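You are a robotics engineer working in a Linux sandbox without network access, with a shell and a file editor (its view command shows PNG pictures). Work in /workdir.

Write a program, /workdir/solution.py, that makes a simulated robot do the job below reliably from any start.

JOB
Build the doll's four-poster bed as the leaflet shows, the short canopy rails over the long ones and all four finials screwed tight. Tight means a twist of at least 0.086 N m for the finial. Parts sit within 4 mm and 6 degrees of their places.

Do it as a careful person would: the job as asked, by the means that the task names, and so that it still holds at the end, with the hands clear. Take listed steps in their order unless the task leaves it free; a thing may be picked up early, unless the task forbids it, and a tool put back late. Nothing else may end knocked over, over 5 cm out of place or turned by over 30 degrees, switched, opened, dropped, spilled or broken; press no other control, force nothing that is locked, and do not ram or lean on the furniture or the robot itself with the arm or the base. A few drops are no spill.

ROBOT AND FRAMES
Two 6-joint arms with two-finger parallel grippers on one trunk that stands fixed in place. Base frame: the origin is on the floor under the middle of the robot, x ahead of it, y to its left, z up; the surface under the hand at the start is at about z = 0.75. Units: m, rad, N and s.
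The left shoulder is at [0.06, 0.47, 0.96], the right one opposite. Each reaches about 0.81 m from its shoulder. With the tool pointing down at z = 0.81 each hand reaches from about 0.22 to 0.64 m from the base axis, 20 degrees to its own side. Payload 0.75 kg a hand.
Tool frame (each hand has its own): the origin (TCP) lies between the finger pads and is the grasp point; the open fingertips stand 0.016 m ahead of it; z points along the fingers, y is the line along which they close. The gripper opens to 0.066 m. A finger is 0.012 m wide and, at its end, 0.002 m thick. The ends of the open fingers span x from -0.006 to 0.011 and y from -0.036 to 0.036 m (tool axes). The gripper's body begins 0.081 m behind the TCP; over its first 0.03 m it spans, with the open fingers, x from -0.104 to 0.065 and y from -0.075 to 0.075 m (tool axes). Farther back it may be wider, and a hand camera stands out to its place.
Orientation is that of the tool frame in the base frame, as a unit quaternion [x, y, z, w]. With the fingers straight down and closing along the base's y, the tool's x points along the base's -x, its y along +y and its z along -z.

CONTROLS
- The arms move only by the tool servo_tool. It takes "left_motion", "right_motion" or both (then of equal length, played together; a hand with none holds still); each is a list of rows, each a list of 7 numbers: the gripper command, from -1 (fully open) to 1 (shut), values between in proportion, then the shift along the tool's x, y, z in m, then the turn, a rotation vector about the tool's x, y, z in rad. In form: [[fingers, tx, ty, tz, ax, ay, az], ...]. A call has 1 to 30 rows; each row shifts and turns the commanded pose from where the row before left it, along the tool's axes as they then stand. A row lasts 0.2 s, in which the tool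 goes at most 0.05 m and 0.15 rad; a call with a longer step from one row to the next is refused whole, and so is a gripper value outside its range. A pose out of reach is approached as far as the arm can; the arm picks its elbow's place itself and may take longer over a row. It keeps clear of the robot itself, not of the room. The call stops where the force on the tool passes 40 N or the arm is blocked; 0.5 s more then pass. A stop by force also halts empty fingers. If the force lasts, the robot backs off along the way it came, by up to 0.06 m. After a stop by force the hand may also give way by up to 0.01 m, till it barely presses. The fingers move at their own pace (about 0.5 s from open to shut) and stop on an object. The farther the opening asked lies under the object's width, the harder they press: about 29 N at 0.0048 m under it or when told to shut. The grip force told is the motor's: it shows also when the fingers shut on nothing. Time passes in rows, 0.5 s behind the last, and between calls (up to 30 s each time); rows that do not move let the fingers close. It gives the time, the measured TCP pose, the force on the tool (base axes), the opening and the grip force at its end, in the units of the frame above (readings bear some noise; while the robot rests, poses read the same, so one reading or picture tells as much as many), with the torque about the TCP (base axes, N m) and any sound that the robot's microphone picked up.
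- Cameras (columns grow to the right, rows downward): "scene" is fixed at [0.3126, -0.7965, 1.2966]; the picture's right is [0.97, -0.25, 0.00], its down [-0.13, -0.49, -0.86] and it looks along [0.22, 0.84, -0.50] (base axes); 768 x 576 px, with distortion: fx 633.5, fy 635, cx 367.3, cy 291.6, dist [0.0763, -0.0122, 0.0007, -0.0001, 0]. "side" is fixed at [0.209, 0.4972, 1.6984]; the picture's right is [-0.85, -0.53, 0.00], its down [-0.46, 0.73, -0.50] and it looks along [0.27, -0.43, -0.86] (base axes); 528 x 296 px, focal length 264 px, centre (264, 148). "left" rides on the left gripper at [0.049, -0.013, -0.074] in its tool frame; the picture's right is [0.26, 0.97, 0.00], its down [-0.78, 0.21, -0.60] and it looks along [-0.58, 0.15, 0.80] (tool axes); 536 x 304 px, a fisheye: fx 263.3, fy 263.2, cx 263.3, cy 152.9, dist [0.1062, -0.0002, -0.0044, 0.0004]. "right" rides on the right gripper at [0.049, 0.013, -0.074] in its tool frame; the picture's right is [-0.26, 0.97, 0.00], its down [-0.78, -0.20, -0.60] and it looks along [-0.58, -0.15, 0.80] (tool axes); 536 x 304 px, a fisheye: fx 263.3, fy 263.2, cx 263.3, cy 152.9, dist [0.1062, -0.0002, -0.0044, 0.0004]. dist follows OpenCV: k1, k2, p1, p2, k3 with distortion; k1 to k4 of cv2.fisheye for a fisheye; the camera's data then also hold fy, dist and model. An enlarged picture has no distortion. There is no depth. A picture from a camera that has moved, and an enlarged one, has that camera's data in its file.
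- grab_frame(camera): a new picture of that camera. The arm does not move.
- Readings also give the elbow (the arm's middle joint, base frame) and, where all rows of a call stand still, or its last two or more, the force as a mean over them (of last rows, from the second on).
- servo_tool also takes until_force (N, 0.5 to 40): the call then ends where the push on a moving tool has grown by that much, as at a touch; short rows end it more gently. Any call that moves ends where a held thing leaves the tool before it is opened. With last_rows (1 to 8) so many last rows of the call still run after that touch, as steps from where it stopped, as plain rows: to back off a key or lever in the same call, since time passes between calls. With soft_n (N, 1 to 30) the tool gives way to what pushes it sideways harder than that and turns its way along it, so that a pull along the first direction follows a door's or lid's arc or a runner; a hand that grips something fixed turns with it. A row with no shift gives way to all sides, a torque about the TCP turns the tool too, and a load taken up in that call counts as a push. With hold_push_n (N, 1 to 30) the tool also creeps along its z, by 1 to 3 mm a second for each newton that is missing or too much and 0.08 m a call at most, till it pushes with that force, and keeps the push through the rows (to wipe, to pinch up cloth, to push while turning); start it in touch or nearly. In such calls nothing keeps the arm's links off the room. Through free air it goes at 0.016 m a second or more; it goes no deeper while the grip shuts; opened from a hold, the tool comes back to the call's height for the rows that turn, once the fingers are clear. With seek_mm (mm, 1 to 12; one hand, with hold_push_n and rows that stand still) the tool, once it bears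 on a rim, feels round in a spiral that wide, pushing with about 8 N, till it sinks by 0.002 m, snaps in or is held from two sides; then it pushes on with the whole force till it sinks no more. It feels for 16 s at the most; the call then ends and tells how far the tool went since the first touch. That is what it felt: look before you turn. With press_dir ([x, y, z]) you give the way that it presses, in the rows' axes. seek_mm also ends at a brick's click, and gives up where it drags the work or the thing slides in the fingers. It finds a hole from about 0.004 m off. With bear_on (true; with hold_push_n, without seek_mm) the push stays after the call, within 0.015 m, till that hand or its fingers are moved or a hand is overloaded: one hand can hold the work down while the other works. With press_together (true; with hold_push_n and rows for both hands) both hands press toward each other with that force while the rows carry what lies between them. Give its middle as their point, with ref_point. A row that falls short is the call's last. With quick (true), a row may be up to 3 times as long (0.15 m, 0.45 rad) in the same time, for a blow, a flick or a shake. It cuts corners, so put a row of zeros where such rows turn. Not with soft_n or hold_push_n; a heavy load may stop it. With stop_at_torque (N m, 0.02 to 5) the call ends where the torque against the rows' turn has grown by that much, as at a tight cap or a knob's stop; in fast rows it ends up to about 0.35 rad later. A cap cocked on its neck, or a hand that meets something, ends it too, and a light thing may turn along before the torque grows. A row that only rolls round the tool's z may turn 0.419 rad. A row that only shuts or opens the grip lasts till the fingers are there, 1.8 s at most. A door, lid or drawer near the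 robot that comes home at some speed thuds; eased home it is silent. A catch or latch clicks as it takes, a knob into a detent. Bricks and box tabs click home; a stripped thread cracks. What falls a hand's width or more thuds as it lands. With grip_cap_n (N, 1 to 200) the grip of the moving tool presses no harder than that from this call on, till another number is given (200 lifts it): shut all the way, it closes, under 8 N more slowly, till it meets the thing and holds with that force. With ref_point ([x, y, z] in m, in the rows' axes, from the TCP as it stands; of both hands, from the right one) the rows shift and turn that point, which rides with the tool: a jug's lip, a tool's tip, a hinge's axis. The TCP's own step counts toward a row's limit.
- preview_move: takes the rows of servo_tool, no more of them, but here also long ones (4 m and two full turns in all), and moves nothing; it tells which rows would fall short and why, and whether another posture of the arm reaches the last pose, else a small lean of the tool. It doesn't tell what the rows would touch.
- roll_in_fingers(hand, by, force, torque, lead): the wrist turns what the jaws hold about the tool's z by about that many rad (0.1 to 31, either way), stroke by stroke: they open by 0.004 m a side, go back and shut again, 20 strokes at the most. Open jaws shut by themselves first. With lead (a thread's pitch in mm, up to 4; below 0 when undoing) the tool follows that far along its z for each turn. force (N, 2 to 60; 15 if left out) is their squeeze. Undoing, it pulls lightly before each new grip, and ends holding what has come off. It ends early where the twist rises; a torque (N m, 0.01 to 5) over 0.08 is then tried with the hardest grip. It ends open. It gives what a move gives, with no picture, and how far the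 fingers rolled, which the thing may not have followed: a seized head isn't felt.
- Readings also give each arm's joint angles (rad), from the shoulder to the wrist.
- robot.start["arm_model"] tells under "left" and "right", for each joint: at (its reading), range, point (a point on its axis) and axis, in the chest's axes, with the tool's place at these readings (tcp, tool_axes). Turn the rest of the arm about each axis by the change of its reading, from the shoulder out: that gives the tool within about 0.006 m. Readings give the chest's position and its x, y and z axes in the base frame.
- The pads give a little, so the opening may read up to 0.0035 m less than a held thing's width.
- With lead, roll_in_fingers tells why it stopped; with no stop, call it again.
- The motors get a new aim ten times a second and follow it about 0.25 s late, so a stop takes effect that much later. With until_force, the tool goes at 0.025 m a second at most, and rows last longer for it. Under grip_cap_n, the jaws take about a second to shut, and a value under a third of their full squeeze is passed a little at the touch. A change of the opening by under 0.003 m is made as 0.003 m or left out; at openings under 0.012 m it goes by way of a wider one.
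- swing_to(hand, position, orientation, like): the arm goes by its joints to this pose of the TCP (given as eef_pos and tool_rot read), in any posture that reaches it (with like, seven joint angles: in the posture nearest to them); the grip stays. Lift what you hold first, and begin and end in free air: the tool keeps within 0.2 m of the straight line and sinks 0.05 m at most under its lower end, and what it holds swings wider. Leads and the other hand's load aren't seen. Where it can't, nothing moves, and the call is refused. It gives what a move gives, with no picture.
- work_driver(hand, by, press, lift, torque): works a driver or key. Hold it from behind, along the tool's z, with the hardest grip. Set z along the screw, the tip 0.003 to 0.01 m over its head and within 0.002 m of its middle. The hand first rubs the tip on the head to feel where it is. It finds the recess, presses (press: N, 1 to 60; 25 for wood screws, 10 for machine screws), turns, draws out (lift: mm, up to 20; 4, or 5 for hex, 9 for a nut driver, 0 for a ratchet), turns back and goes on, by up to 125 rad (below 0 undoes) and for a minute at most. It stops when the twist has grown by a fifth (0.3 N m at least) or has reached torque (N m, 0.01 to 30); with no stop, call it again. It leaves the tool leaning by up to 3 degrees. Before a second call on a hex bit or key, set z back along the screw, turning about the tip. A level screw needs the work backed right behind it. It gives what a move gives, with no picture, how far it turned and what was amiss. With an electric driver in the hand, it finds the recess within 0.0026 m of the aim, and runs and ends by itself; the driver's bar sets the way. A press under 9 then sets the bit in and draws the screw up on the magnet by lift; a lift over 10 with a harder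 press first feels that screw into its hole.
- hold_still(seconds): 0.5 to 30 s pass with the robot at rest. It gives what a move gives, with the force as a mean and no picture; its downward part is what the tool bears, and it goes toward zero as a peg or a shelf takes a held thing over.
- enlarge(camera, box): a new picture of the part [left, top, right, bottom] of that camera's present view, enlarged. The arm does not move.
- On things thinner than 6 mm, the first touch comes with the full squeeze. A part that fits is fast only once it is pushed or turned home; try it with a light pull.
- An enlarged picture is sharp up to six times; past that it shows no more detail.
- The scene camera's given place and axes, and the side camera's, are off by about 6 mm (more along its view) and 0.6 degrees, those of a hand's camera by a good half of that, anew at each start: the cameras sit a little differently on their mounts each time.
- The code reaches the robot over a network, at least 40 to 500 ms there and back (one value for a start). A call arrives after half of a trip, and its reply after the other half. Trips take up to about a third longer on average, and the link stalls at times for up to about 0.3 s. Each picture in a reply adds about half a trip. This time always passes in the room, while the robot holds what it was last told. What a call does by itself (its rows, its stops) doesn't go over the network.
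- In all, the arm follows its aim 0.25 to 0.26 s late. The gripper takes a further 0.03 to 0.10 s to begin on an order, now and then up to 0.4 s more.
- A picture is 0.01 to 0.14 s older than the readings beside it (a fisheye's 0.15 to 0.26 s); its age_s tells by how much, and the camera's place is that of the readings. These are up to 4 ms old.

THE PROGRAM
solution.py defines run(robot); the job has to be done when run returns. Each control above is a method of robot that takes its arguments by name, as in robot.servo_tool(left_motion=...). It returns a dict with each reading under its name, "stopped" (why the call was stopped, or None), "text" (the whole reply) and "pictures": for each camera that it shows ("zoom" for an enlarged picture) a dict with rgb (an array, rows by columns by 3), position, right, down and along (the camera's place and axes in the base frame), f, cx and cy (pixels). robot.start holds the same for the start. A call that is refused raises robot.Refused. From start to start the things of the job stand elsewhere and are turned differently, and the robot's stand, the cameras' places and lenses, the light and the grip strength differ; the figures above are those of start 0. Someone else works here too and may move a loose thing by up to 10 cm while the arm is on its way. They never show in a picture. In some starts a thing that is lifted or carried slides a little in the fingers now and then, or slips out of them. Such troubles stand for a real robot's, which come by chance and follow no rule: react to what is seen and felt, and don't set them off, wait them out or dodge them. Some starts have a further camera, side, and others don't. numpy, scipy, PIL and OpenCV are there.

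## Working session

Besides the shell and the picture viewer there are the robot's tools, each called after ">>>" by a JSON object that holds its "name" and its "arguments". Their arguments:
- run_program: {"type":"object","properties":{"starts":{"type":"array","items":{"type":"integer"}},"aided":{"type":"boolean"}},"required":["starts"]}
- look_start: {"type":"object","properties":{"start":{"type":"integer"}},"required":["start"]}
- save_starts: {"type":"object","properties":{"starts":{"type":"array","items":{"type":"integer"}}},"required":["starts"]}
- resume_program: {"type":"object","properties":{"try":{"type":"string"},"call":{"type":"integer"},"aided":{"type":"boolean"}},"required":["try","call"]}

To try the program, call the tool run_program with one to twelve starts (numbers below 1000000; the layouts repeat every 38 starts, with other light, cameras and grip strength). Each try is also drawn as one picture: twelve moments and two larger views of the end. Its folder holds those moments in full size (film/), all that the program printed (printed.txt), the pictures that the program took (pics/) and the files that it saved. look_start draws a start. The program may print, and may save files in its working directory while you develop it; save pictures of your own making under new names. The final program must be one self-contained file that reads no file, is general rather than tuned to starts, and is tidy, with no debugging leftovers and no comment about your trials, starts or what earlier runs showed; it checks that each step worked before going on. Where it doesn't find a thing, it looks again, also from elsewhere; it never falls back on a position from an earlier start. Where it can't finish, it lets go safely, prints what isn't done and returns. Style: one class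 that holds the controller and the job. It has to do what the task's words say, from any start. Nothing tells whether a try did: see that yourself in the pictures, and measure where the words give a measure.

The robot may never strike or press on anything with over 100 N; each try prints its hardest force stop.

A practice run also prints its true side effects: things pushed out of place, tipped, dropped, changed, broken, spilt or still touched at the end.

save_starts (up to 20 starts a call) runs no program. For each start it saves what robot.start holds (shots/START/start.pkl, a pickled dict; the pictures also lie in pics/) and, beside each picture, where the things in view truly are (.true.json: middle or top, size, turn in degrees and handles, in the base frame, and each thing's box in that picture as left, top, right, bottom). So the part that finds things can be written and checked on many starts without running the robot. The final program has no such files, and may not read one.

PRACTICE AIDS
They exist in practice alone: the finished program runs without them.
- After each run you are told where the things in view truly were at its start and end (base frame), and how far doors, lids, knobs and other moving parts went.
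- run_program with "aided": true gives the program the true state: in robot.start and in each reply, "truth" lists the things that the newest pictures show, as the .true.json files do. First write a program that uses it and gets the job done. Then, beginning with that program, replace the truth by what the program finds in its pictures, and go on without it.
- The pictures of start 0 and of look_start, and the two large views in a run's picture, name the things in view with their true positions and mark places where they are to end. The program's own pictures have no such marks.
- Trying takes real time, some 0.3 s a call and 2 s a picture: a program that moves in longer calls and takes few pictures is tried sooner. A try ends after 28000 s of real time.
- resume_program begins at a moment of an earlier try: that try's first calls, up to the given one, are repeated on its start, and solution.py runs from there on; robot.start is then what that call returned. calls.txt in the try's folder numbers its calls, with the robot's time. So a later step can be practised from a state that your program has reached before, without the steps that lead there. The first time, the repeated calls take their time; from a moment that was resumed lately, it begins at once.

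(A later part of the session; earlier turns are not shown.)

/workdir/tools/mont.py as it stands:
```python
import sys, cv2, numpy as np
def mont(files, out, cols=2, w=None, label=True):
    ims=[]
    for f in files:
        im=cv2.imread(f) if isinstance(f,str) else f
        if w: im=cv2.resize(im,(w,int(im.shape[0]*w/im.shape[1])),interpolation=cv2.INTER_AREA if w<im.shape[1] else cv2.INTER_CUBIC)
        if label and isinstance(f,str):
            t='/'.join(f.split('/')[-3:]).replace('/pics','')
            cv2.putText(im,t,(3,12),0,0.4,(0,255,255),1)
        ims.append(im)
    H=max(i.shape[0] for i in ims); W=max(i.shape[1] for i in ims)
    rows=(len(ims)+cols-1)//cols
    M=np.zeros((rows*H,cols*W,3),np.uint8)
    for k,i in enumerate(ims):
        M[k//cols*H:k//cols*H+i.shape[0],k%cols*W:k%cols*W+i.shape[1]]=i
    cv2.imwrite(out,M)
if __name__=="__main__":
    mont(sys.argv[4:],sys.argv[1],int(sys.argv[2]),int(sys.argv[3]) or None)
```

```bash
cd /workdir && cat src/76_fitting.py src/77_screwing.py src/80_job.py src/90_run.py
```

```text
    # ------------------------------------------------------------ fitting parts

    def supports(self, sort, seat):
        """What takes each end of a part in a seat: the frame, or the post that stands there."""
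        posts = [thing for thing in self.family(self.frame) if thing.kind is POST and seat[2, 3] > STUD[2]]
        return [min(posts, key=lambda post: np.linalg.norm(post.place[:2, 3] - end[:2]), default=self.frame)
                for end in apply(seat, sort.ends)]

    def lean(self, sort, seat):
        """How far the studs for a part's ends stand to the side of their places."""
        return np.array([(apply(support.place, STUD) - end) * (1, 1, 0) * (support.kind is POST)
                         for support, end in zip(self.supports(sort, seat), apply(seat, sort.ends))])

    def offset(self, part, seat):
        """Where a part's ends are against what takes them, in the frame's axes."""
        ends = apply(inv(self.where(self.frame)) @ self.where(part), part.kind.ends)
        return ends - apply(seat, part.kind.ends) - self.lean(part.kind, seat)

    def over(self, part, seat, height, aside=0):
        """The pose of the tool that holds a part at a height over its seat, its ends so far aside."""
        moves, levers = self.lean(part.kind, seat) + aside, part.kind.ends @ seat[:3, :3].T
        yaw = np.cross(levers, moves)[:, 2].sum() / ((levers ** 2).sum() + 1e-9)
        return self.where(self.frame) @ shift(*moves.mean(0) + height * EZ) @ seat @ turn(EZ, yaw) @ inv(part.place)

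    def doubt_of_ends(self, part, seat):
        rates = [self.where(part)[:3, :3] @ adjoint(shift(*-end))[:3] @ self.relation(part, support)
                 for end, support in zip(part.kind.ends, self.supports(part.kind, seat))]
        return np.mean([r @ self.covariance @ r.T for r in rates], 0)

    def watch(self, arm, points, doubt):
        """Takes a hand where its camera best clears up a doubt (3 by 3) about the level position of some points."""
        q, eyes = self.viewpoints(arm, points.mean(0), (0.16, 0.4), (12, 65))
        other = self.other(arm)
        in_the_way, cost = self.balls(other, other.q, other.opening), 0.03 * np.abs(q - arm.q).max(1)
        screens = [thing for thing in self.things + self.keep_outs if thing is not other.load]
        for point in points:
            sight, away = unit(eyes - point), np.linalg.norm(eyes - point, axis=1)
            line = np.pad(np.linspace(point, eyes, 25, axis=1), ((0, 0), (0, 0), (0, 1)))[:, 3:]
            hidden = (gap_between(line, in_the_way) < 0.008) | (self.cast(point, eyes - point, screens)[0] < 1)
            hidden |= gap_between(moved(inv(self.tool_at(arm, q)), line), hand_balls(arm.side, WIDEST)[:2 * len(FINGER)]) < 0.006
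            gained = (np.eye(3) - sight[:, :, None] * sight[:, None]) / (0.6 * MM * away[:, None, None]) ** 2
            left = np.linalg.inv(np.linalg.inv(doubt) + gained)
            cost += np.sqrt(left[:, 0, 0] + left[:, 1, 1]) / MM + hidden
        if len(q):
            self.travel(arm, q[cost.argmin()], WIDEST)

    def sight(self, arms, part):
        """Looks at a part's ends and at the bed round them, which may have moved as a whole; tells whether both show."""
        ends, before = apply(self.where(part), part.kind.ends), self.snapshot()
        bed = [thing for thing in self.family(self.frame) if thing is self.frame
               or thing is not part and distance(thing.kind.model, apply(inv(self.where(thing)), ends)).min() < 0.03]
        views = self.inspect(arms, ends, bed + [part])
        if any(self.belied(views, [thing]) for thing in bed):
            quality, unmoved = self.agreement(views, bed), self.snapshot()
            self.restore(before)
            self.suspect(self.frame)
            for thing in bed + [part]:
                self.track(views, thing)
            if (self.agreement(views, bed) or 0) < quality + 0.05:
                self.restore(unmoved)
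        return not (self.belied(views, bed) or self.belied(views, [part]))

    def verify(self, arms, part):
        if not self.sight(arms, part):
            raise RuntimeError(f'the {part.kind.name} or the bed is not where it should be')

    def jostled(self, part, seat):
        """Allows for what a touch between a part and its seat may have moved."""
        self.loosen(self.frame, (0.2, 0.2, 0, 0, 0, 1))
        for thing in [part] + [support for support in self.supports(part.kind, seat) if support.kind is POST]:
            self.suspect(thing, 0.001)

    def line_up(self, arm, seat, wanted):
        """Gauges a held part against its seat, from further sides till it is as sure as wanted; gives its offset."""
        part, arms = arm.load, [self.other(arm), arm]
        for _ in range(2):
            if self.sight(arms, part) and np.trace(self.doubt_of_ends(part, seat)) < wanted ** 2:
                break
            ends = apply(self.where(part), part.kind.ends)
            ends[:, 2] = (self.where(self.frame) @ seat)[2, 3] + part.kind.entry + 0.006
            self.watch(self.other(arm), ends, self.doubt_of_ends(part, seat))
        else:
            self.verify(arms, part)
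        return self.offset(part, seat)

    def lower(self, arm, seat, height, aside=0):
        """Lowers a held part toward a height over its seat; gives where its ends have got to."""
        self.glide(arm, self.over(arm.load, seat, height, aside), pace=0.002, free=False)
        self.jostled(arm.load, seat)
        return self.line_up(arm, seat, 0.9 * MM)

    def insert(self, arm, seat):
        """Lowers a held part into its seat; where it lands on the rim, it is lifted and lowered again."""
        part, entry, drift, planned = arm.load, arm.load.kind.entry, 0, arm.load.place
        self.travel(arm, self.reach(arm, self.over(part, seat, entry + HOVER)))
        self.jostled(part, seat)
        for attempt in range(20):
            if attempt % 5 == 0:
                self.line_up(arm, seat, 0.4 * MM / (1 + attempt))
            slid = differ(inv(planned), inv(part.place), 0.006, 0.12)
            if slid and np.isinf(self.grip_costs(arm, part, self.over(part, seat, 0)[None], arm.opening, -MM)[0]):
                raise RuntimeError(f'the {part.kind.name} has slid in the fingers')
            self.glide(arm, self.over(part, seat, entry + 0.005, -drift), pace=0.003)
            offset = self.lower(arm, seat, entry - 0.005, -drift)
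            for height in (-0.003, -0.006, -0.01) if offset[:, 2].max() < entry - 0.0016 else ():
                if self.lower(arm, seat, height)[:, 2].max() < 0.0012:
                    return
            drift = 0.85 * drift + 0.3 * np.clip(offset, -0.003, 0.003) * (1, 1, 0)
            self.glide(arm, self.over(part, seat, entry + 0.01), pace=0.004)
        raise RuntimeError(f'the {part.kind.name} does not go into its place')

    # ------------------------------------------------------------ screwing finials

    def widest_stroke(self, finial):
        """The arm that can best turn a finial, and the poses of its tool, from the finial, through one stroke."""
        chosen, width, strokes = FINIAL.grips[:, 1, 1] > 0.99, FINIAL.widths[0], []
        grips = spins(48)[:, None] @ FINIAL.grips[chosen]
        tools = self.where(self.frame) @ shift(*finial.place[:2, 3], CANOPY) @ grips
        for arm in self.arms:
            q = self.reach(arm, np.array([tools, shift(0, 0, 0.008) @ tools]))
            free = (self.awkwardness(q) < 6).all(0) & (q[0, ..., 4] > 0.35)
            free[free] = self.room(self.balls(arm, q[0][free], width + PLAY), [finial]) > 0
            sweeps = np.cumprod([np.roll(free, k, 0) for k in range(len(free))], 0).sum(0)
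            sweeps *= self.grip_costs(arm, finial, tools, width, 0) < CRAMPED
            costs = FINIAL.costs[chosen] + 100 / (sweeps + 0.1)
            first, k = np.unravel_index(costs.argmin(), costs.shape)
            strokes.append((costs.min(), arm, grips[first - np.arange(sweeps[first, k]), k]))
        _, arm, stroke = min(strokes, key=lambda entry: entry[0])
        if len(stroke) < 4:
            raise RuntimeError('no hand has room to turn the finial')
        return arm, stroke

    def stroke(self, arm, finial, grips, squeeze, limits=(np.inf,)):
        """Turns a finial in one stage for each limit, till the twist passes it, and comes back open; gives the twists.

        Without a squeeze the fingers stay open, so that the twists are only the joints' friction.
        """
        tools = self.where(self.frame) @ shift(*finial.place[:3, 3]) @ grips
        self.settle(arm, tools[0], 0.8 * MM)
        path, twists = self.reach(arm, tools), []
        for stage, limit in zip(np.array_split(np.arange(len(path)), len(limits)), limits):
            reply = self.drive(arm, path[stage], 0 if squeeze else None, free=False, wait=not twists, rest=0,
                               grip_cap_n=squeeze or UNCAPPED)
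            twists.append(reply[f'{arm.name}_ft_torque'][2])
            if twists[-1] > limit or arm.opening < FINIAL.widths[0] - 3 * MM:
                break
        self.drive(arm, path[np.r_[stage[-1]:0:-2, 0]], FINIAL.widths[0] + PLAY, wait=1, grip_cap_n=UNCAPPED)
        if squeeze:
            x, y, z = finial.place[:3, 3]
            self.reset(finial, self.frame, shift(x, y, max(z - PITCH * stage[-1] / 48, CANOPY)), (1, 1, 0.3, 5, 5, 0))
            self.loosen(self.frame, np.multiply((0.05, 0.05, 0, 0, 0, 0.3), squeeze))
            self.verify([arm], finial)
        return np.array(twists)

    def tighten(self, finial):
        """Runs a finial down in a light grip, then turns it in a firm one till it has borne the twist twice running."""
        self.finials.sort(key=lambda each: each is finial)  # after a setback the others get their turn first
        arm, grips = self.widest_stroke(finial)
        self.rest([self.other(arm)])
        start = self.where(self.frame) @ shift(*finial.place[:3, 3]) @ grips[0]
        self.travel(arm, self.reach(arm, start @ BACK), FINIAL.widths[0] + PLAY)
        self.verify([arm], finial)
        for _ in range(400 // len(grips)):
            left = int(48 * (finial.place[2, 3] - CANOPY) / PITCH)
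            self.stroke(arm, finial, grips[:max(left, 0) + 10], LIGHT)
            if left + 10 < len(grips):
                break
        short, borne = grips[:9], 0
        friction = np.max([self.stroke(arm, finial, short, None, [np.inf] * (len(short) // 2)) for _ in range(2)], 0)
        for _ in range(10):
            twists = self.stroke(arm, finial, short, FIRM, friction + 2 * TIGHT)
            borne = borne + 1 if (twists - friction[:len(twists)]).max() > 1.2 * TIGHT else 0
            if borne == 2:
                self.tight.append(finial)
                return self.glide(arm, self.where(arm.tool) @ BACK)
        raise RuntimeError('the finial does not come tight')

    # ------------------------------------------------------------ the job

    def sits(self, part, seat):
        place = inv(self.where(self.frame)) @ self.where(part)
        if np.linalg.norm((place - seat)[:3, 3]) > 0.02:
            return False
        seat = max(seat @ part.kind.alike, key=lambda each: each[:3, 0] @ place[:3, 0])
        offset, (*tilt, yaw) = self.offset(part, seat), rotvec(inv(seat) @ place)
        square = part.kind is FINIAL or np.hypot(*tilt) < 0.1 and abs(yaw) < 0.2
        sway = 0.011 if seat[2, 3] > STUD[2] else 0.003
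        return square and np.abs(offset[:, :2]).max() < sway and -0.008 < offset[:, 2].max() < 0.003

    def occupant(self, sort, seat):
        """The part that has been left sitting in a seat, or None."""
        return next((part for part in self.family(self.frame) if part.kind is sort and self.sits(part, seat)), None)

    def is_seated(self, part):
        return any(sort is part.kind and self.sits(part, seat) for sort, seat in STEPS)

    def is_open(self, sort, seat):
        """Whether a seat is empty, and no later part on the same posts stands for it being filled."""
        ends = apply(seat, sort.ends)[:, :2]
        later = [(other, above) for other, above in STEPS
                 if above[2, 3] > seat[2, 3] and cdist(ends, apply(above, other.ends)[:, :2]).min() < MM]
        return not any(self.occupant(*step) for step in [(sort, seat)] + later)

    def install(self, sort, seat):
        for arm in self.arms:
            if arm.load and arm.load.kind is not sort:
                self.put_aside(arm)
        parts = [part for part in self.things if part.kind is sort and (self.holder(part) or not self.is_seated(part))]
        if all(map(self.is_lost, parts)):
            self.hidden.clear()
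            raise RuntimeError(f'no {sort.name} is to be seen')
        arm, seat = self.fetch([part for part in parts if not self.is_lost(part)], seat @ sort.alike)
        part = arm.load
        self.insert(arm, seat)
        self.let_go(arm, self.frame)
        self.verify(self.arms, part)
        if not self.sits(part, seat):
            raise RuntimeError(f'the {sort.name} does not sit in its place')

    def withdraw(self, arm):
        """Takes a hand back from where something went wrong; a part that already sits in a seat stays there."""
        if arm.load:
            self.set_fingers(arm, 0)
            if arm.opening < EMPTY:
                self.lose(arm.load)
                arm.load = None
            elif self.is_seated(arm.load):
                self.let_go(arm, self.frame)
        if arm.grip == 0 and not arm.load:
            self.release(arm)
        elif self.clearance(arm, arm.q, arm.opening) < 0.008:
            tool = self.where(arm.tool)
            self.glide(arm, shift(0, 0, arm.load.kind.entry + HOVER) @ tool if arm.load else tool @ BACK, pace=0.006)

    def check_load(self, arm):
        """Sees how a part lies in the fingers; if it can't be made out, it is put down and looked for there."""
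        part = arm.load
        for _ in range(2):
            self.suspect(part, 2)
            views = self.inspect([arm], self.where(arm.tool)[:3, 3], [part], 0.08)
            if not self.belied(views, [part]):
                return
        self.put_aside(arm)
        self.lose(part)

    def recover(self):
        """After a setback: frees the hands and finds out where everything is now."""
        for arm in sorted(self.arms, key=lambda arm: arm.load is not None):
            self.withdraw(arm)
        self.rest()
        for arm in self.arms:
            if arm.load:
                self.check_load(arm)
        self.review()

    def check(self):
        self.review()
        self.rest()
        self.checked = len(self.tasks()) == 1

    def tasks(self):
        """What is still to do, in order, as (words, method, arguments)."""
        if not self.surveyed:
            return [('find the kit and build the bed', self.survey, ())]
        lost = [thing for thing in self.things if self.is_lost(thing) and thing not in self.hidden]
        return ([(f'find a {thing.kind.name}', self.search, (thing,)) for thing in lost]
                + [(f'fit a {step[0].name}', self.install, step) for step in STEPS if self.is_open(*step)]
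                + [('tighten a finial', self.tighten, (finial,)) for finial in self.finials if finial not in self.tight]
                + [('check the finished bed', self.check, ())] * (not self.checked))

    def build(self):
        """Works through the tasks; a setback is answered by a fresh look and a new try."""
        setbacks, shaken = [], False
        while (tasks := self.tasks()) and len(setbacks) < 25 and setbacks.count(len(tasks)) < 6:
            words, method, arguments = ('recover', self.recover, ()) if shaken else tasks[0]
            shaken = not self.attempt(words, method, *arguments)
            if shaken:
                setbacks.append(len(tasks))
                self.shunned += [arm.q for arm in self.arms]
            elif method in (self.install, self.tighten):
                self.shunned.clear()
        if tasks:
            for arm in self.arms:
                self.attempt('withdraw', self.withdraw, arm)
                if arm.load:
                    self.attempt('let go', self.put_aside, arm)
            self.attempt('take the hands away', self.rest)
            print('Not done:', '; '.join(words for words, _, _ in tasks))

    def attempt(self, words, method, *arguments):
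        try:
            method(*arguments)
        except (RuntimeError, ValueError, self.robot.Refused) as trouble:
            print(f'Setback while trying to {words}: {trouble}')
            return False
        return True


def run(robot):
    BedBuilder(robot).build()
```

```bash
cd /workdir && cat tools/drops.sh tools/step.sh; cat dev/drop.py; tools/drops.sh 30 78 | cut -c1-220
```

```text
#!/bin/sh
# drops.sh run [start]
for r in $(printf '/workdir/runs/%03d_start%s' $1 "${2:-*}"); do for d in $r; do echo "-- $d"; grep -E "INJECTED|FOUND [^f]|FOUND foot|MISHAP R.*[^d]'\)|MISHAP [^R]|GONE|GIVEUP|SHOVE|truth" $d/log.txt | grep -v injected | sed 's/  */ /g; s/\[ /[/g; s/RuntimeError//' | cut -c1-140; done; done
#!/bin/sh
# step.sh run.start step [pattern]
r=$(printf '/workdir/runs/%03d_start%s' ${1%.*} ${1#*.})
awk -v k=$2 '/=== STEP/{p=($4==k)} p' $r/log.txt | grep -E "${3:-lower|pick|over|DONE|STEP|MISHAP}" | sed 's/  */ /g; s/\[ /[/g' | cut -c1-200
class Drop(Dev):
    armed = None; lifted = False
    def command(self, arm, aims, grip=None, **o):
        if self.armed is not None and arm.load and self.lifted:
            if self.armed >= len(aims): self.armed -= len(aims); return super().command(arm, aims, grip, **o)
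            n, self.armed = self.armed, None
            aims = list(aims[:n + 2]); path = [arm.aim] + aims
            tools = links(np.array(path))[-1]; rows = []
            for k, step in enumerate(inv(tools[:-1]) @ tools[1:]):
                g = 1.0 if k < len(aims) - 2 else 1 - 2 * (arm.opening + .006) / WIDEST
                m = 2 if np.linalg.norm(twist(step)[:3]) > .049 or np.linalg.norm(twist(step)[3:]) > .149 else 1
                rows += [[float(g), *(twist(step) / m).tolist()]] * m
            self.read(self.robot.servo_tool(**{arm.name + '_motion': rows})); arm.aim = path[-1]
            self.say('INJECTED drop of', arm.load.kind.name, arm.load.number, apply(self.where(arm.load), arm.load.kind.model.middle) * 1e3)
            raise RuntimeError('injected')
        return super().command(arm, aims, grip, **o)
    def pick(self, arm, part, n):
        self.lifted = False; self.armed = None
        if part.number not in self.victims and self.dice.random() < self.odds[part.kind.name]: self.armed = int(self.dice.integers(1, 8))
        self.victims.append(part.number)
        super().pick(arm, part, n); self.lifted = True
    def tasks(self):
        return [t for t in super().tasks() if t[1] not in (self.tighten, self.check) and not (t[1] == self.install and any(t[2] is STEPS[k] for k in self.skipped)) and not (t[1] == self.search and t[2][0] in self.gone)]
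    def tell(self):
        for t in self.robot.truth:
            if t['tilt'] > 3 and t['name'] != 'finial': self.say('truth', t['name'], np.array(t['centre']) * 1e3, t['yaw'], t['tilt'])
    def search(self, thing):
        super().search(thing); self.tell()
        if self.is_lost(thing): self.say('GONE', thing.kind.name, thing.number)
def run(robot):
    import json
    cfg = json.load(open('/workdir/dev/cfg.json'))
    d = Drop(robot); d.until = 90; d.victims, d.skipped, d.gone = [], cfg.get('skip', []), []; d.odds = cfg['odds']
    d.dice = np.random.default_rng(int(os.getcwd().split('start')[-1]))
    sys.stdout = open('out.txt', 'w')
    try:
        fails, shaken = [], False
        while tasks := d.tasks():
            w, m, a = ('recover', d.recover, ()) if shaken else tasks[0]
            shaken = not d.attempt(w, m, *a)
            k = next((k for k, s in enumerate(STEPS) for t in tasks if t[2] is s), -1); fails += [k] * shaken
            d.shunned = d.shunned + [a.q for a in d.arms] if shaken else [] if m == d.install else d.shunned
            if fails.count(k) > 3:
                d.say('GIVEUP', k); d.skipped.append(k); d.gone += filter(d.is_lost, d.things)
                if 5 < k < 14 or k < 0: break
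    except Exception: traceback.print_exc(file=sys.stdout)
    d.dump('end')
-- /workdir/runs/030_start78
#244 INJECTED drop of headboard 20 [439.7 -284.9 869.4]
#274 FOUND headboard 20 [464. -261. 794.4] up [-93.2 10.4 34.9]
#274 truth doll bed headboard [456. -257. 795.] -95.0 69
#312 INJECTED drop of footboard 21 [469.2 -318. 866.8]
#340 FOUND footboard 21 [472.2 -350.8 806.9] up [-0.2 -0.5 100. ]
#493 INJECTED drop of long rail 13 [410.2 -36. 1038.9]
#579 truth long canopy rail [419. -24. 759.] -85.0 90
#579 GONE long rail 13
#632 MISHAP ('no long rail is to be seen') install/install
#664 FOUND long rail 13 [427.1 -25.8 759.3] up [0.3 -99.9 3.2]
#664 truth long canopy rail [419. -24. 759.] -85.0 90
#750 INJECTED drop of short rail 18 [528.6 204.8 990.6]
#771 FOUND short rail 18 [560.1 199.1 770.5] up [-0.6 -2.1 100. ]
#771 truth short canopy rail [552. 200. 770.] -92.0 180
#855 INJECTED drop of finial 29 [425.2 -345.6 865. ]
#874 truth short canopy rail [534. -186. 970.] -175.0 180
#906 MISHAP ('the right arm fell short: stopped in row 1 (right hand): the force on the tool passed its limit at 40 N (the readings are from
#926 MISHAP ('the right arm fell short: stopped in row 1 (right hand): the force on the tool passed its limit at 54 N (the readings are from
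```

```bash
cd /workdir && cat dev/harness.py; cat dev/job.py; cat tools/mk.sh
```

```text
# ================================================================ development harness
import pickle, time, io, os, sys, traceback
cv2.setNumThreads(1)
try:
    import threadpoolctl; threadpoolctl.threadpool_limits(1)
except Exception: pass
np.set_printoptions(precision=1, suppress=True, linewidth=200)
KINDS = {k.name: k for k in [FRAME, POST, FINIAL, HEADBOARD, FOOTBOARD, SLAT, LONG_RAIL, SHORT_RAIL, ROBOT_STAND, LEAFLET] + TRAYS}
class Pk(pickle.Pickler):
    def persistent_id(self, o):
        if isinstance(o, Record) and KINDS.get(getattr(o, 'name', None)) is o: return o.name
class Un(pickle.Unpickler):
    def persistent_load(self, n): return KINDS[n]
class Spy:
    def __init__(s, robot): s.r = robot; s.start = robot.start; s.Refused = robot.Refused; s.n = 0; s.truth = {}; s.f = open('replies.pkl', 'wb'); s.last = robot.start
    def __getattr__(s, name):
        def call(**k):
            r = getattr(s.r, name)(**k); s.n += 1; s.last = r
            pickle.dump((s.n, name, k, {a: b for a, b in r.items() if a not in ('pictures', 'truth', 'text')} | {'truth': [(t['name'], t['centre'], t['yaw'], t['tilt']) for t in r.get('truth') or []] if name == 'enlarge' else None}), s.f); s.f.flush()
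            if r.get('truth'): s.truth = r['truth']
            pass
            for l in r['text'].split('\n'):
                if not l.startswith(('left_', 'right_', 'chest', 'clock')) and 'joints allow' not in l and name != 'enlarge': print('#%d' % s.n, 'TEXT', l[:300], file=open('log.txt', 'a'))
            return r
        return call
def desc(k, n):
    g = k.grips[n]; p = apply(g, [.003, 0, 0]) * 1e3; return '(%d,%d,%d t%d w%d)' % (*p.round(), round(np.degrees(np.arccos(-g[2, 2]))), k.spans[n] * 1e3)
class Dev(BedBuilder):
    def __init__(self, robot, state=None):
        os.makedirs('st', exist_ok=True); os.makedirs('ov', exist_ok=True)
        if state is None: super().__init__(Spy(robot))
        else:
            self.__dict__.update(Un(open(state, 'rb')).load()); self.__dict__.pop('floor', 0); self.__dict__.setdefault('shunned', []); self.bases = [self.frame] + self.trays
            if robot is not None: self.robot = Spy(robot); self.read(robot.start)
            else: self.robot = Record(n=0, truth={})
    def dump(self, name, **more):
        Pk(open('st/%s.pkl' % name, 'wb')).dump({**{k: v for k, v in vars(self).items() if k not in ('robot', 'fits')}, **more})
    def say(self, *a): print('#%d' % self.robot.n, *a, flush=True, file=open('log.txt', 'a') if isinstance(self.robot, Spy) else sys.stdout)
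    def develop(self, arm, picture):
        if isinstance(self.robot, Spy): self.dump('v%04d' % self.robot.n, shot=(arm.name, {**picture, 'rgb': cv2.imencode('.jpg', picture['rgb'], [cv2.IMWRITE_JPEG_QUALITY, 97, cv2.IMWRITE_JPEG_SAMPLING_FACTOR, cv2.IMWRITE_JPEG_SAMPLING_FACTOR_444])[1]}))
        view = super().develop(arm, picture); view.n = self.robot.n; view.arm = arm
        view.canvas = cv2.resize(picture['rgb'][..., ::-1], None, fx=2, fy=2, interpolation=cv2.INTER_CUBIC)
        m = cv2.resize((view.arm_depth < 5).astype(np.uint8), view.canvas.shape[1::-1], interpolation=cv2.INTER_NEAREST)
        cv2.drawContours(view.canvas, cv2.findContours(m, cv2.RETR_LIST, cv2.CHAIN_APPROX_NONE)[0], -1, (255, 0, 255), 1)
        cv2.imwrite('ov/%04d.jpg' % view.n, view.canvas)
        return view
    def match(self, view, thing, *a):
        fit = super().match(view, thing, *a)
        if fit: fit.view, fit.thing = view, thing; self.__dict__.setdefault('fits', []).append(fit); del self.fits[:-40]
        return fit
    def paint(self, fit, used, tell=True):
        if getattr(self, 'quiet', False): return
        for u, w in zip(fit.marks.pixel, fit.matched):
            c = ((0, 255, 0) if w > 0.3 else (255, 255, 0)) if used else (0, 0, 255)
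            cv2.circle(fit.view.canvas, tuple(np.rint(((u + 0.5) * 2 - 0.5) * 4).astype(int)), 6, c, -1, cv2.LINE_AA, 2)
        cv2.imwrite('ov/%04d.jpg' % fit.view.n, fit.view.canvas)
        mid = adjoint(shift(*-fit.thing.kind.model.middle)) @ fit.step
        if tell: self.say('   see' if used else '   REJ', fit.view.arm.name[0], fit.thing.kind.name, fit.thing.number, 'n%d q%.2f s%.1f' % (len(fit.matched), fit.quality, fit.surprise), mid * 1e3)
    def learn(self, rates, information, pull):
        for fit in getattr(self, 'fits', []):
            if fit.information is information: self.paint(fit, True)
        super().learn(rates, information, pull)
    def observe(self, view, thing):
        fit = super().observe(view, thing)
        if fit and fit.quality <= CREDIBLE: self.paint(fit, False)
        return fit
    def track(self, views, thing):
        self.quiet, self.trail, was, t = True, [], thing.place, time.process_time()
        q = super().track(views, thing); self.quiet = False; each = []
        for v in views:
            m = self.marks(v, [thing], 5)
            if len(m.pixel) >= 12:
                f = fine_step(v, m, self.looseness(thing, (0.1, 0.1, 0.1, 1, 1, 1)), np.zeros(6), 1); f.view, f.thing = v, thing
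                self.paint(f, q and q > CREDIBLE, False); each.append('%s%d:%d/%.2f' % (v.arm.name[0], v.n, len(m.pixel), f.quality))
        if q is not None: self.say('   trk' if q > CREDIBLE else '   LOST', thing.kind.name, thing.number, 'q%.2f' % q, *each, 'h%d' % len(self.trail), adjoint(shift(*-thing.kind.model.middle)) @ twist(inv(was) @ thing.place) * 1e3, *(['%.2f' % x for x in self.trail] if len(self.trail) > 1 else []))
        return q
    def agreement(self, *a):
        q = super().agreement(*a); self.__dict__.setdefault('trail', []).append(q or 0); return q
    def refit(self, views, part, guess):
        fit = super().refit(views, part, guess); m = part.kind.model.middle
        self.say('   refit', len(views), part.kind.name, apply(guess, m) * 1e3, '->', apply(fit.place, m) * 1e3, np.degrees(rotvec(fit.place)), 'p%.2f q%.2f c%.1f' % (fit.proof, self.agreement(views, [part]) or 0, self.crowding(part) * 1e3)); return fit
    def lose(self, thing): self.say('LOSE', thing.kind.name, thing.number, self.where(thing)[:3, 3] * 1e3); super().lose(thing)
    def find(self, part, *a):
        r = super().find(part, *a); self.say('FOUND' if r else 'notfound', part.kind.name, part.number, apply(self.where(part), part.kind.model.middle) * 1e3, 'up', self.where(part)[2, :3] * 100); return r
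    def pick(self, arm, part, n): self.say('pick', arm.name, part.number, desc(part.kind, n)); super().pick(arm, part, n)
    def hand_over(self, g, t, part, n, place): self.say('over', t.name, desc(part.kind, n), place[:3, 3] * 1e3); super().hand_over(g, t, part, n, place)
    def clasp(self, arm, part, n):
        try: super().clasp(arm, part, n)
        finally: self.say('clasp', arm.name, 'opening %.1f of %.1f' % (arm.opening * 1e3, part.kind.spans[n] * 1e3))
    def shove(self, part): super().shove(part); self.say('SHOVE', self.is_lost(part))
    def lower(self, arm, seat, height, aside=0):
        part = arm.load; before = self.offset(part, seat).ravel() * 1e3; o = super().lower(arm, seat, height, aside)
        self.say('lower %.0f' % (height * 1e3), before, '->', o.ravel() * 1e3, 'sd', np.sqrt(np.diag(self.doubt_of_ends(part, seat))) * 1e4, 'aside', np.ravel(aside) * 1e3); return o
    def drive(self, arm, *a, **k):
        r = super().drive(arm, *a, **k)
        if getattr(self, 'felt', None) is not None and k.get('free') is False and 'grip_cap_n' in k: self.felt.append('%.2f/%.1f' % (r[arm.name + '_ft_torque'][2], arm.opening * 1e3))
        return r
    def stroke(self, arm, finial, grips, squeeze, *a):
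        self.felt = []
        try: return super().stroke(arm, finial, grips, squeeze, *a)
        finally: self.say('stroke', arm.name[0], len(grips), 't%.0f' % np.degrees(np.arccos(-grips[0][2, 2])), 'N%s' % squeeze, *self.felt, finial.place[:3, 3] * 1e3, *['yaw %d' % t['yaw'] for t in self.robot.truth if t['name'] == 'finial' and np.linalg.norm(t['centre'] - self.where(finial)[:3, 3]) < 0.04], 'bed', self.frame.place[:2, 3] * 1e3)
    def install(self, sort, seat):
        super().install(sort, seat)
        part = min((t for t in self.family(self.frame) if t.kind is sort), key=lambda t: np.linalg.norm(t.place[:3, 3] - seat[:3, 3]))
        self.say('DONE', min((twist(inv(s) @ part.place) for s in seat @ sort.alike), key=np.linalg.norm) * 1e3)
    def attempt(self, words, method, *a):
        self.count = getattr(self, 'count', -1) + 1; self.dump('task%02d' % self.count)
        k = next((str(k) for k, s in enumerate(STEPS) if len(a) == 2 and s[1] is a[1]), words[:2] + str(getattr(a[0], 'number', '') if a else ''))
        self.say('=== STEP', k, 'task%02d' % self.count, words, 'cpu %.0f' % time.process_time(), time.strftime('%X'))
        def call():
            try: method(*a)
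            except Exception as e:
                self.say('MISHAP', repr(e), '/'.join(f.name for f in traceback.extract_tb(e.__traceback__)[1:])); raise
        if os.path.exists('/workdir/dev/STOP') or self.count >= getattr(self, 'until', 99): raise KeyError('stop')
        return super().attempt(words, call)
    def report(self):
        sd = np.sqrt(np.diag(self.covariance)) * 1e3
        for a in self.arms: self.say(a.name, 'dq', a.offsets * 1e3, sd[a.joints.states], 'cam', twist(inv(CAMERA_MOUNTS[a.name]) @ a.camera.place) * 1e3, sd[a.camera.states], 'base', twist(shift(*-a.shoulder) @ a.base.place) * 1e3)
        for t in self.things: self.say(t.number, t.kind.name, apply(self.where(t), t.kind.model.middle) * 1e3, np.degrees(rotvec(self.where(t))), 'rel', twist(t.place) * 1e3)
def run(robot):
    import json
    cfg = json.load(open('/workdir/dev/cfg.json')); t = time.process_time()
    d = Dev(robot, cfg.get('state')); d.until = cfg.get('until', 99)
    try: d.build()
    except Exception: traceback.print_exc(file=sys.stdout)
    d.report(); d.dump('end'); d.say('cpu', time.process_time() - t)
#!/bin/sh
# tools/mk.sh [dev/script.py]  -> solution.py (final if no script)
cd /workdir
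if [ -n "$1" ]; then cat $(ls src/*.py | grep -v 90_run) dev/harness.py "$@" > solution.py; else cat src/*.py > solution.py; fi
cat $(ls src/*.py | grep -v 90_run) dev/harness.py > tools/lib.py
python3 -m py_compile solution.py && wc -l solution.py
```

```bash
cd /workdir && awk -F'[# ]' '$2>=845' runs/030_start78/log.txt | grep -vE "trk |see |REJ|LOST|refit" | cut -c1-330 | head -60
```

```text
#846 DONE [ -1.   -1.    0.1  13.8 -10.1   1. ]
#846 === STEP 15 task32 fit a finial cpu 361 21:24:16
#846 pick right 29 (-9,3,12 t78 w21)
#852 clasp right opening 19.6 of 21.0
#855 INJECTED drop of finial 29 [ 425.2 -345.6  865. ]
#855 MISHAP RuntimeError('injected') install/install/insert/travel/follow/drive/drive/command
#855 === STEP re task33 recover cpu 365 21:24:35
#856 LOSE finial 29 [ 415.4 -351.7  866.1]
#868 === STEP fi29 task34 find a finial cpu 368 21:24:51
#874 FOUND finial 29 [ 352.4 -324.2  768.7] up [-99.  -14.2  -2.2]
#874 truth short canopy rail [ 534. -186.  970.] -175.0 180
#874 === STEP 15 task35 fit a finial cpu 371 21:25:01
#874 pick right 29 (-10,-3,9 t90 w21)
#879 clasp right opening 19.6 of 21.0
#890 lower -2 [ 0.  -0.1  7.3] -> [ 0.4 -0.  -0.1] sd [1.7 1.6 1.3] aside [0.]
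#893 lower -3 [ 0.4 -0.  -0.1] -> [0.2 0.  0.1] sd [1.6 1.4 1.1] aside [0.]
#898 DONE [ 0.4  0.2 -0.3 11.  -1.7  2. ]
#898 === STEP 16 task36 fit a finial cpu 379 21:25:54
#898 pick right 26 (-9,2,14 t65 w21)
#906 TEXT stops so far: 1, the hardest at 40 N
#906 TEXT stopped in row 1 (right hand): the force on the tool passed its limit at 40 N (the readings are from after the stop); the commanded pose is now the measured one
#906 clasp right opening 19.3 of 21.0
#906 MISHAP RuntimeError('the right arm fell short: stopped in row 1 (right hand): the force on the tool passed its limit at 40 N (the readings are from after the stop); the commanded pose is now the measured one') install/install/fetch/pick/pick/pick/clasp/clasp/set_fingers/command/command
#906 === STEP re task37 recover cpu 381 21:26:06
#907 TEXT stops so far: 1, the hardest at 40 N
#908 TEXT stops so far: 1, the hardest at 40 N
#909 TEXT stops so far: 1, the hardest at 40 N
#910 TEXT stops so far: 1, the hardest at 40 N
#911 TEXT stops so far: 1, the hardest at 40 N
#912 TEXT stops so far: 1, the hardest at 40 N
#914 TEXT stops so far: 1, the hardest at 40 N
#916 TEXT stops so far: 1, the hardest at 40 N
#918 TEXT stops so far: 1, the hardest at 40 N
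#919 === STEP 16 task38 fit a finial cpu 384 21:26:23
#919 pick right 26 (-10,3,9 t90 w21)
#920 TEXT stops so far: 1, the hardest at 40 N
#922 TEXT stops so far: 1, the hardest at 40 N
#923 TEXT stops so far: 1, the hardest at 40 N
#924 TEXT stops so far: 1, the hardest at 40 N
#925 TEXT stops so far: 1, the hardest at 40 N
#926 TEXT stops so far: 2, the hardest at 54 N
#926 TEXT stopped in row 1 (right hand): the force on the tool passed its limit at 54 N (the readings are from after the stop); the commanded pose is now the measured one
#926 clasp right opening 19.3 of 21.0
#926 MISHAP RuntimeError('the right arm fell short: stopped in row 1 (right hand): the force on the tool passed its limit at 54 N (the readings are from after the stop); the commanded pose is now the measured one') install/install/fetch/pick/pick/pick/clasp/clasp/set_fingers/command/command
#926 === STEP re task39 recover cpu 387 21:26:34
#927 TEXT stops so far: 2, the hardest at 54 N
#928 TEXT stops so far: 2, the hardest at 54 N
#929 TEXT stops so far: 2, the hardest at 54 N
#930 TEXT stops so far: 2, the hardest at 54 N
#931 TEXT stops so far: 2, the hardest at 54 N
#933 TEXT stops so far: 2, the hardest at 54 N
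#935 TEXT stops so far: 2, the hardest at 54 N
#937 TEXT stops so far: 2, the hardest at 54 N
#939 TEXT stops so far: 2, the hardest at 54 N
#940 === STEP 16 task40 fit a finial cpu 390 21:26:51
#940 pick right 26 (-10,0,13 t90 w26)
#941 TEXT stops so far: 2, the hardest at 54 N
#943 TEXT stops so far: 2, the hardest at 54 N
#944 TEXT stops so far: 2, the hardest at 54 N
#945 TEXT stops so far: 2, the hardest at 54 N
```

```bash
cd /workdir && cat tools/off.py; cat tools/ov.sh; cat tmp/t5.py; cat tmp/t3.py
```

```text
import os,sys,glob
os.environ['OMP_NUM_THREADS']='1'
sys.path.insert(0,'/workdir/tools')
from lib import *
os.makedirs('/workdir/tmp/off',exist_ok=True); os.chdir('/workdir/tmp/off')
def rundir(r): return glob.glob('/workdir/runs/%03d_start%s'%tuple([int(r.split('.')[0]),r.split('.')[1]]))[0]
def shots(r): return [int(f[-8:-4]) for f in sorted(glob.glob(rundir(r)+'/st/v*.pkl'))]
def load(r,n,state=None):
    "state just before picture n (or another state, with the arms of that picture)"
    d=Dev(None,rundir(r)+'/st/v%04d.pkl'%n); name,pic=d.shot
    if pic['rgb'].ndim<3: pic['rgb']=cv2.imdecode(pic['rgb'],1)
    if state:
        e=Dev(None,rundir(r)+'/st/%s.pkl'%state)
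        for a,b in zip(e.arms,d.arms): a.q,a.opening=b.q,b.opening; e.reset(a.tool,a.joints,pose(),np.repeat([.2,1.3],3)); e.pose_joints(a)
        d=e
    d.robot.n=n; arm=d.arms[name=='right']
    return d,d.develop(arm,pic)
def mont(files,cols=3,w=620,out='/workdir/tmp/a.png'): os.system('python3 /workdir/tools/mont.py %s %d %d %s'%(out,cols,w,' '.join(f if isinstance(f,str) else 'ov/%04d.jpg'%f for f in files)))
def replies(r):
    f=open(rundir(r)+'/replies.pkl','rb'); out={}
    while 1:
        try: e=pickle.load(f); out[e[0]]=e[1:]
        except Exception: return out
def extra(rep): return [l for l in rep['text'].split('\n') if not l.startswith(('left','right','chest','clock'))]
#!/bin/sh
# tools/ov.sh run.start cols width n n n
r=$(printf '/workdir/runs/%03d_start%s' ${1%.*} ${1#*.}); c=$2; w=$3; shift 3
cd $r/ov; python3 /workdir/tools/mont.py /workdir/tmp/a.png $c $w $(for n in "$@"; do printf '%04d.jpg ' $n; done)
import sys; sys.path.insert(0,'/workdir/tools')
from dry import *
def st(r,task):
    d=Dry.__new__(Dry); d.__dict__.update(Un(open(rundir(r)+'/st/%s.pkl'%task,'rb')).load()); d.robot=Fake(None); d.out=[]; d.__dict__.setdefault('shunned',[]); return d
if __name__=='__main__':
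  d=st('28.49','task39'); part=d.nodes[28]; sort,seat=STEPS[17]
  w=d.wanted_grips(part,seat@sort.alike)
  for a in w: print(sorted({desc(sort,k).split(' ',1)[1]+'%.0f'%a.costs[k] for k in np.flatnonzero(np.isfinite(a.costs))}))
  places=d.free_places(part,MM); print(len(places)); k=np.flatnonzero(FINIAL.grips[:,1,1]>.99); print([desc(sort,i) for i in k])
  for arm,t in zip(d.arms,w):
    c=d.grip_costs(arm,part,places[:,None]@t.grips[k],t.widths[k],.0015)
    for s in (0,1): m=(places[:,2,2]>.9)==s; print(arm.name,s,c[m].min(0),np.isfinite(c[m]).sum(0))
  for i in range(6):
    p=d.plan(part,seat@sort.alike,0); print(p.cost,p.arm.name,getattr(p,'place',np.eye(4))[:3,2:].T*100)
    if not p.arm.load:
        c=d.grip_costs(p.arm,part,d.where(part)@sort.grips,sort.widths); print([(desc(sort,i),c[i].round()) for i in np.argsort(c)[:14]])
        d.pick(p.arm,part,p.given)
    else: d.set_down(p.arm,p.place)
import sys; sys.path.insert(0,'/workdir/tools')
import time; T=time.process_time()
from dry import *
import re
print({k.name:len(k.grips) for k in KINDS.values() if len(k.grips)},time.process_time()-T)
for r in sys.argv[1:]:
    log=open(rundir(r)+'/log.txt').read().split('\n'); seen=set()
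    for l in log:
        if m:=re.search(r'STEP (\S+) (task\d\d)',l): k,task=m.groups()
        if 'no grip brings' in l and (k not in seen or int(k)>13):
            seen.add(k); d=Dry.__new__(Dry); d.__dict__.update(Un(open(rundir(r)+'/st/%s.pkl'%task,'rb')).load()); d.robot=Fake(None); d.out=[]
            sort,seat=STEPS[int(k)]; t=time.process_time(); parts=[p for p in d.things if p.kind is sort and not d.is_seated(p) and not d.is_lost(p)]
            for p in parts:
                if d.where(p)[2,2]<0: p.place=p.place@sort.turned_over
            ups=[(d.where(p)[2,:3]*100).round() for p in parts]
            try: d.insert(*d.fetch(parts,seat@sort.alike)); d.out.append('OK')
            except RuntimeError as e: d.out.append(str(e))
            print(r,task,sort.name,*ups,*d.out,'%.1f'%(time.process_time()-t))
```

```bash
cd /workdir && awk -F'[# ]' '$2>=898' runs/030_start78/log.txt | grep -vE "stops so far|see |REJ|refit" | cut -c1-200 | head -70; tools/ov.sh 30.78 3 500 900 921 942
```

```text
#898    trk long rail 13 q0.96 l897:98/0.99 r898:159/0.94 h1 [-0.   0.  -0.   0.3 -0.3 -0.1]
#898    trk short rail 19 q0.94 l897:195/0.95 r898:47/0.90 h1 [ 0.   0.  -0.  -1.   0.1  0. ]
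#898    trk post 24 q0.93 l897:56/0.99 r898:76/0.88 h1 [-0.   0.  -0.   0.8 -0.5 -0. ]
#898    trk finial 29 q0.90 l897:70/0.88 r898:66/0.91 h1 [ 0.2 -0.1 -0.3  6.5 -0.3 -0. ]
#898 DONE [ 0.4  0.2 -0.3 11.  -1.7  2. ]
#898 === STEP 16 task36 fit a finial cpu 379 21:25:54
#898 pick right 26 (-9,2,14 t65 w21)
#901    trk finial 26 q0.99 r901:52/0.99 h1 [-0.2 -0.6  0.2 -3.1  0.7 -0.5]
#906 TEXT stopped in row 1 (right hand): the force on the tool passed its limit at 40 N (the readings are from after the stop); the commanded pose is now the measured one
#906 clasp right opening 19.3 of 21.0
#906 MISHAP RuntimeError('the right arm fell short: stopped in row 1 (right hand): the force on the tool passed its limit at 40 N (the readings are from after the stop); the commanded pose is now the 
#906 === STEP re task37 recover cpu 381 21:26:06
#913    trk frame 8 q0.81 r913:473/0.81 h1 [ 0. -0. -0.  0. -0.  0.]
#915    trk long rail 12 q0.88 r915:141/0.88 h1 [-0.   0.  -0.  -0.2 -0.   0. ]
#915    trk long rail 13 q0.88 r915:213/0.88 h1 [-0.   0.1  0.   0.  -0.3  0.2]
#915    trk slat 14 q0.81 r915:100/0.81 h1 [ 0.  -0.   0.  -0.5  0.1 -0.1]
#915    trk slat 15 q0.86 r915:103/0.86 h1 [ 0.  -0.  -0.  -0.4 -0.   0. ]
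#915    trk slat 16 q0.79 r915:103/0.79 h1 [-0.   0.   0.   0.9  0.1 -0. ]
#915    trk slat 17 q0.69 r915:71/0.69 h3 [ 0.  -0.   0.   1.1 -0.2 -0.6] 0.69 0.69 0.69
#915    trk short rail 18 q0.82 r915:154/0.82 h1 [ 0.  -0.   0.   1.1  0.   0.3]
#915    trk short rail 19 q0.85 r915:112/0.85 h1 [-0.   0.   0.   0.3  0.   0.2]
#915    trk headboard 20 q0.80 r915:122/0.80 h1 [ 0.  -0.   0.   0.1  0.2  0.1]
#915    trk footboard 21 q0.93 r915:107/0.93 h1 [-0.   0.   0.  -0.1  0.2 -0.1]
#915    trk post 22 q0.79 r915:69/0.79 h1 [-0.   0.   0.   0.1  0.1 -0.2]
#915    trk post 23 q0.66 r915:110/0.66 h3 [ 0.1 -0.5  0.1  6.6  2.   2.8] 0.55 0.66 0.62
#915    trk post 24 q0.90 r915:96/0.90 h1 [  0.1  -0.1   0.   -1.9  -0.8 -15.1]
#915    trk post 25 q0.80 r915:78/0.80 h1 [-0.1 -0.1  0.   0.3 -0.4  0.1]
#915    trk finial 28 q0.83 r915:31/0.83 h1 [-0.1  0.  -0.  -1.   0.6  0. ]
#915    trk finial 29 q0.99 r915:38/0.99 h1 [-0.   0.   0.  -2.  -1.1  0.1]
#917    trk finial 26 q0.88 r917:68/0.88 h2 [ -0.2  -2.7  -0.5 -16.1   1.1  -3.3] 0.84 0.88
#919    trk finial 27 q0.93 r919:53/0.93 h1 [-0.1  0.   0.1  3.1  0.7  0.7]
#919 === STEP 16 task38 fit a finial cpu 384 21:26:23
#919 pick right 26 (-10,3,9 t90 w21)
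#921    trk finial 26 q0.92 r921:74/0.92 h1 [-0.2 -1.2 -0.2  1.1  0.1  0.2]
#926 TEXT stopped in row 1 (right hand): the force on the tool passed its limit at 54 N (the readings are from after the stop); the commanded pose is now the measured one
#926 clasp right opening 19.3 of 21.0
#926 MISHAP RuntimeError('the right arm fell short: stopped in row 1 (right hand): the force on the tool passed its limit at 54 N (the readings are from after the stop); the commanded pose is now the 
#926 === STEP re task39 recover cpu 387 21:26:34
#932    trk frame 8 q0.82 r932:531/0.82 h1 [ 0.  0. -0.  0.  0.  0.]
#934    trk long rail 12 q0.90 r934:148/0.90 h1 [ 0.   0.  -0.  -0.3  0.  -0. ]
#934    trk long rail 13 q0.85 r934:211/0.85 h1 [-0.   0.1  0.   0.  -0.2  0.2]
#934    trk slat 14 q0.79 r934:84/0.79 h1 [-0.  -0.   0.  -0.3 -0.1  0. ]
#934    trk slat 15 q0.84 r934:91/0.84 h1 [ 0.  -0.   0.  -0.4 -0.2  0. ]
#934    trk slat 16 q0.77 r934:99/0.77 h1 [-0.   0.   0.   1.   0.1 -0. ]
#934    trk slat 17 q0.77 r934:47/0.77 h1 [ 0.   0.  -0.   0.6  0.  -0. ]
#934    trk short rail 18 q0.76 r934:203/0.76 h3 [-0.2 -0.1 -0.  -0.5 -0.9  3.6] 0.74 0.76 0.75
#934    trk short rail 19 q0.81 r934:46/0.81 h3 [-1.   1.3 -0.2  4.7  2.3 -5.1] 0.64 0.73 0.81
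#934    trk headboard 20 q0.74 r934:104/0.74 h3 [0.  0.  0.  0.  0.1 0. ] 0.74 0.73 0.73
#934    trk footboard 21 q0.91 r934:108/0.91 h1 [ 0.   0.   0.  -0.  -0.1 -0. ]
#934    trk post 22 q0.81 r934:77/0.81 h1 [-0.   0.   0.   0.   0.1 -0.2]
#934    trk post 23 q0.63 r934:109/0.63 h3 [-0.2 -0.1  0.2  0.7 -1.3  2.1] 0.63 0.63 0.60
#934    trk post 24 q0.90 r934:75/0.90 h1 [-0.  -0.   0.  -0.4 -0.1  0. ]
#934    trk post 25 q0.83 r934:64/0.83 h1 [-0.  -0.   0.   0.1 -0.2 -0.4]
#934    trk finial 28 q0.70 r934:28/0.70 h3 [-0.5 -0.2 -0.  -1.8 -0.2  0. ] 0.68 0.70 0.70
#936    trk finial 26 q0.73 r936:76/0.73 h3 [  0.3  -0.6  -1.6 -65.5 -21.8 -12.8] 0.59 0.62 0.73
#938    trk finial 27 q0.91 r938:54/0.91 h1 [-0.1 -0.  -0.  -1.2 -1.  -0.3]
#940    trk finial 29 q0.89 l940:74/0.89 h1 [-0.  -0.   0.   0.2  2.   0. ]
#940 === STEP 16 task40 fit a finial cpu 390 21:26:51
#940 pick right 26 (-10,0,13 t90 w26)
#942    trk finial 26 q0.74 r942:53/0.74 h3 [ -0.5  -0.7  -0.7  31.5 -27.8   6.6] 0.74 0.70 0.68
#945 clasp right opening 25.5 of 26.0
#947    trk finial 26 q0.97 r947:43/0.97 h1 [  0.    0.1   0.   20.8 -12.1   1.4]
#949    trk post tray 11 q0.98 r949:134/0.98 h1 [ 0.  -0.2  0.   0.   0.  -0.9]
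#949    trk finial 26 q0.87 r949:44/0.87 h1 [ 0.1 -0.1 -0.   4.2 -4.8 -0.3]
#953 pick right 26 (-7,0,17 t45 w21)
#955    trk finial 26 q0.83 r955:65/0.83 h1 [  0.   -2.    1.5 -22.4   9.6  -1.5]
#958 clasp right opening 19.3 of 21.0
#960    trk finial 26 q0.80 r960:32/0.80 h1 [-0.4 -0.1  0.4  1.5 16.8 -1.3]
#964    trk long rail 12 q0.96 l963:62/0.95 r964:152/0.97 h1 [ 0.   0.  -0.   0.1 -0.  -0.1]
#964    trk short rail 18 q0.91 l963:209/0.97 r964:110/0.78 h1 [ 0.   0.1  0.   0.4  0.1 -1. ][ WARN:0@0.012] global loadsave.cpp:275 findDecoder imread_('0900.jpg'): can't open/read file: check file path/integrity
Traceback (most recent call last):
  File "/workdir/tools/mont.py", line 18, in <module>
    mont(sys.argv[4:],sys.argv[1],int(sys.argv[2]),int(sys.argv[3]) or None)
    ~~~~^^^^^^^^^^^^^^^^^^^^^^^^^^^^^^^^^^^^^^^^^^^^^^^^^^^^^^^^^^^^^^^^^^^^
  File "/workdir/tools/mont.py", line 6, in mont
    if w: im=cv2.resize(im,(w,int(im.shape[0]*w/im.shape[1])),interpolation=cv2.INTER_AREA if w<im.shape[1] else cv2.INTER_CUBIC)
                                  ^^^^^^^^
AttributeError: 'NoneType' object has no attribute 'shape'
```

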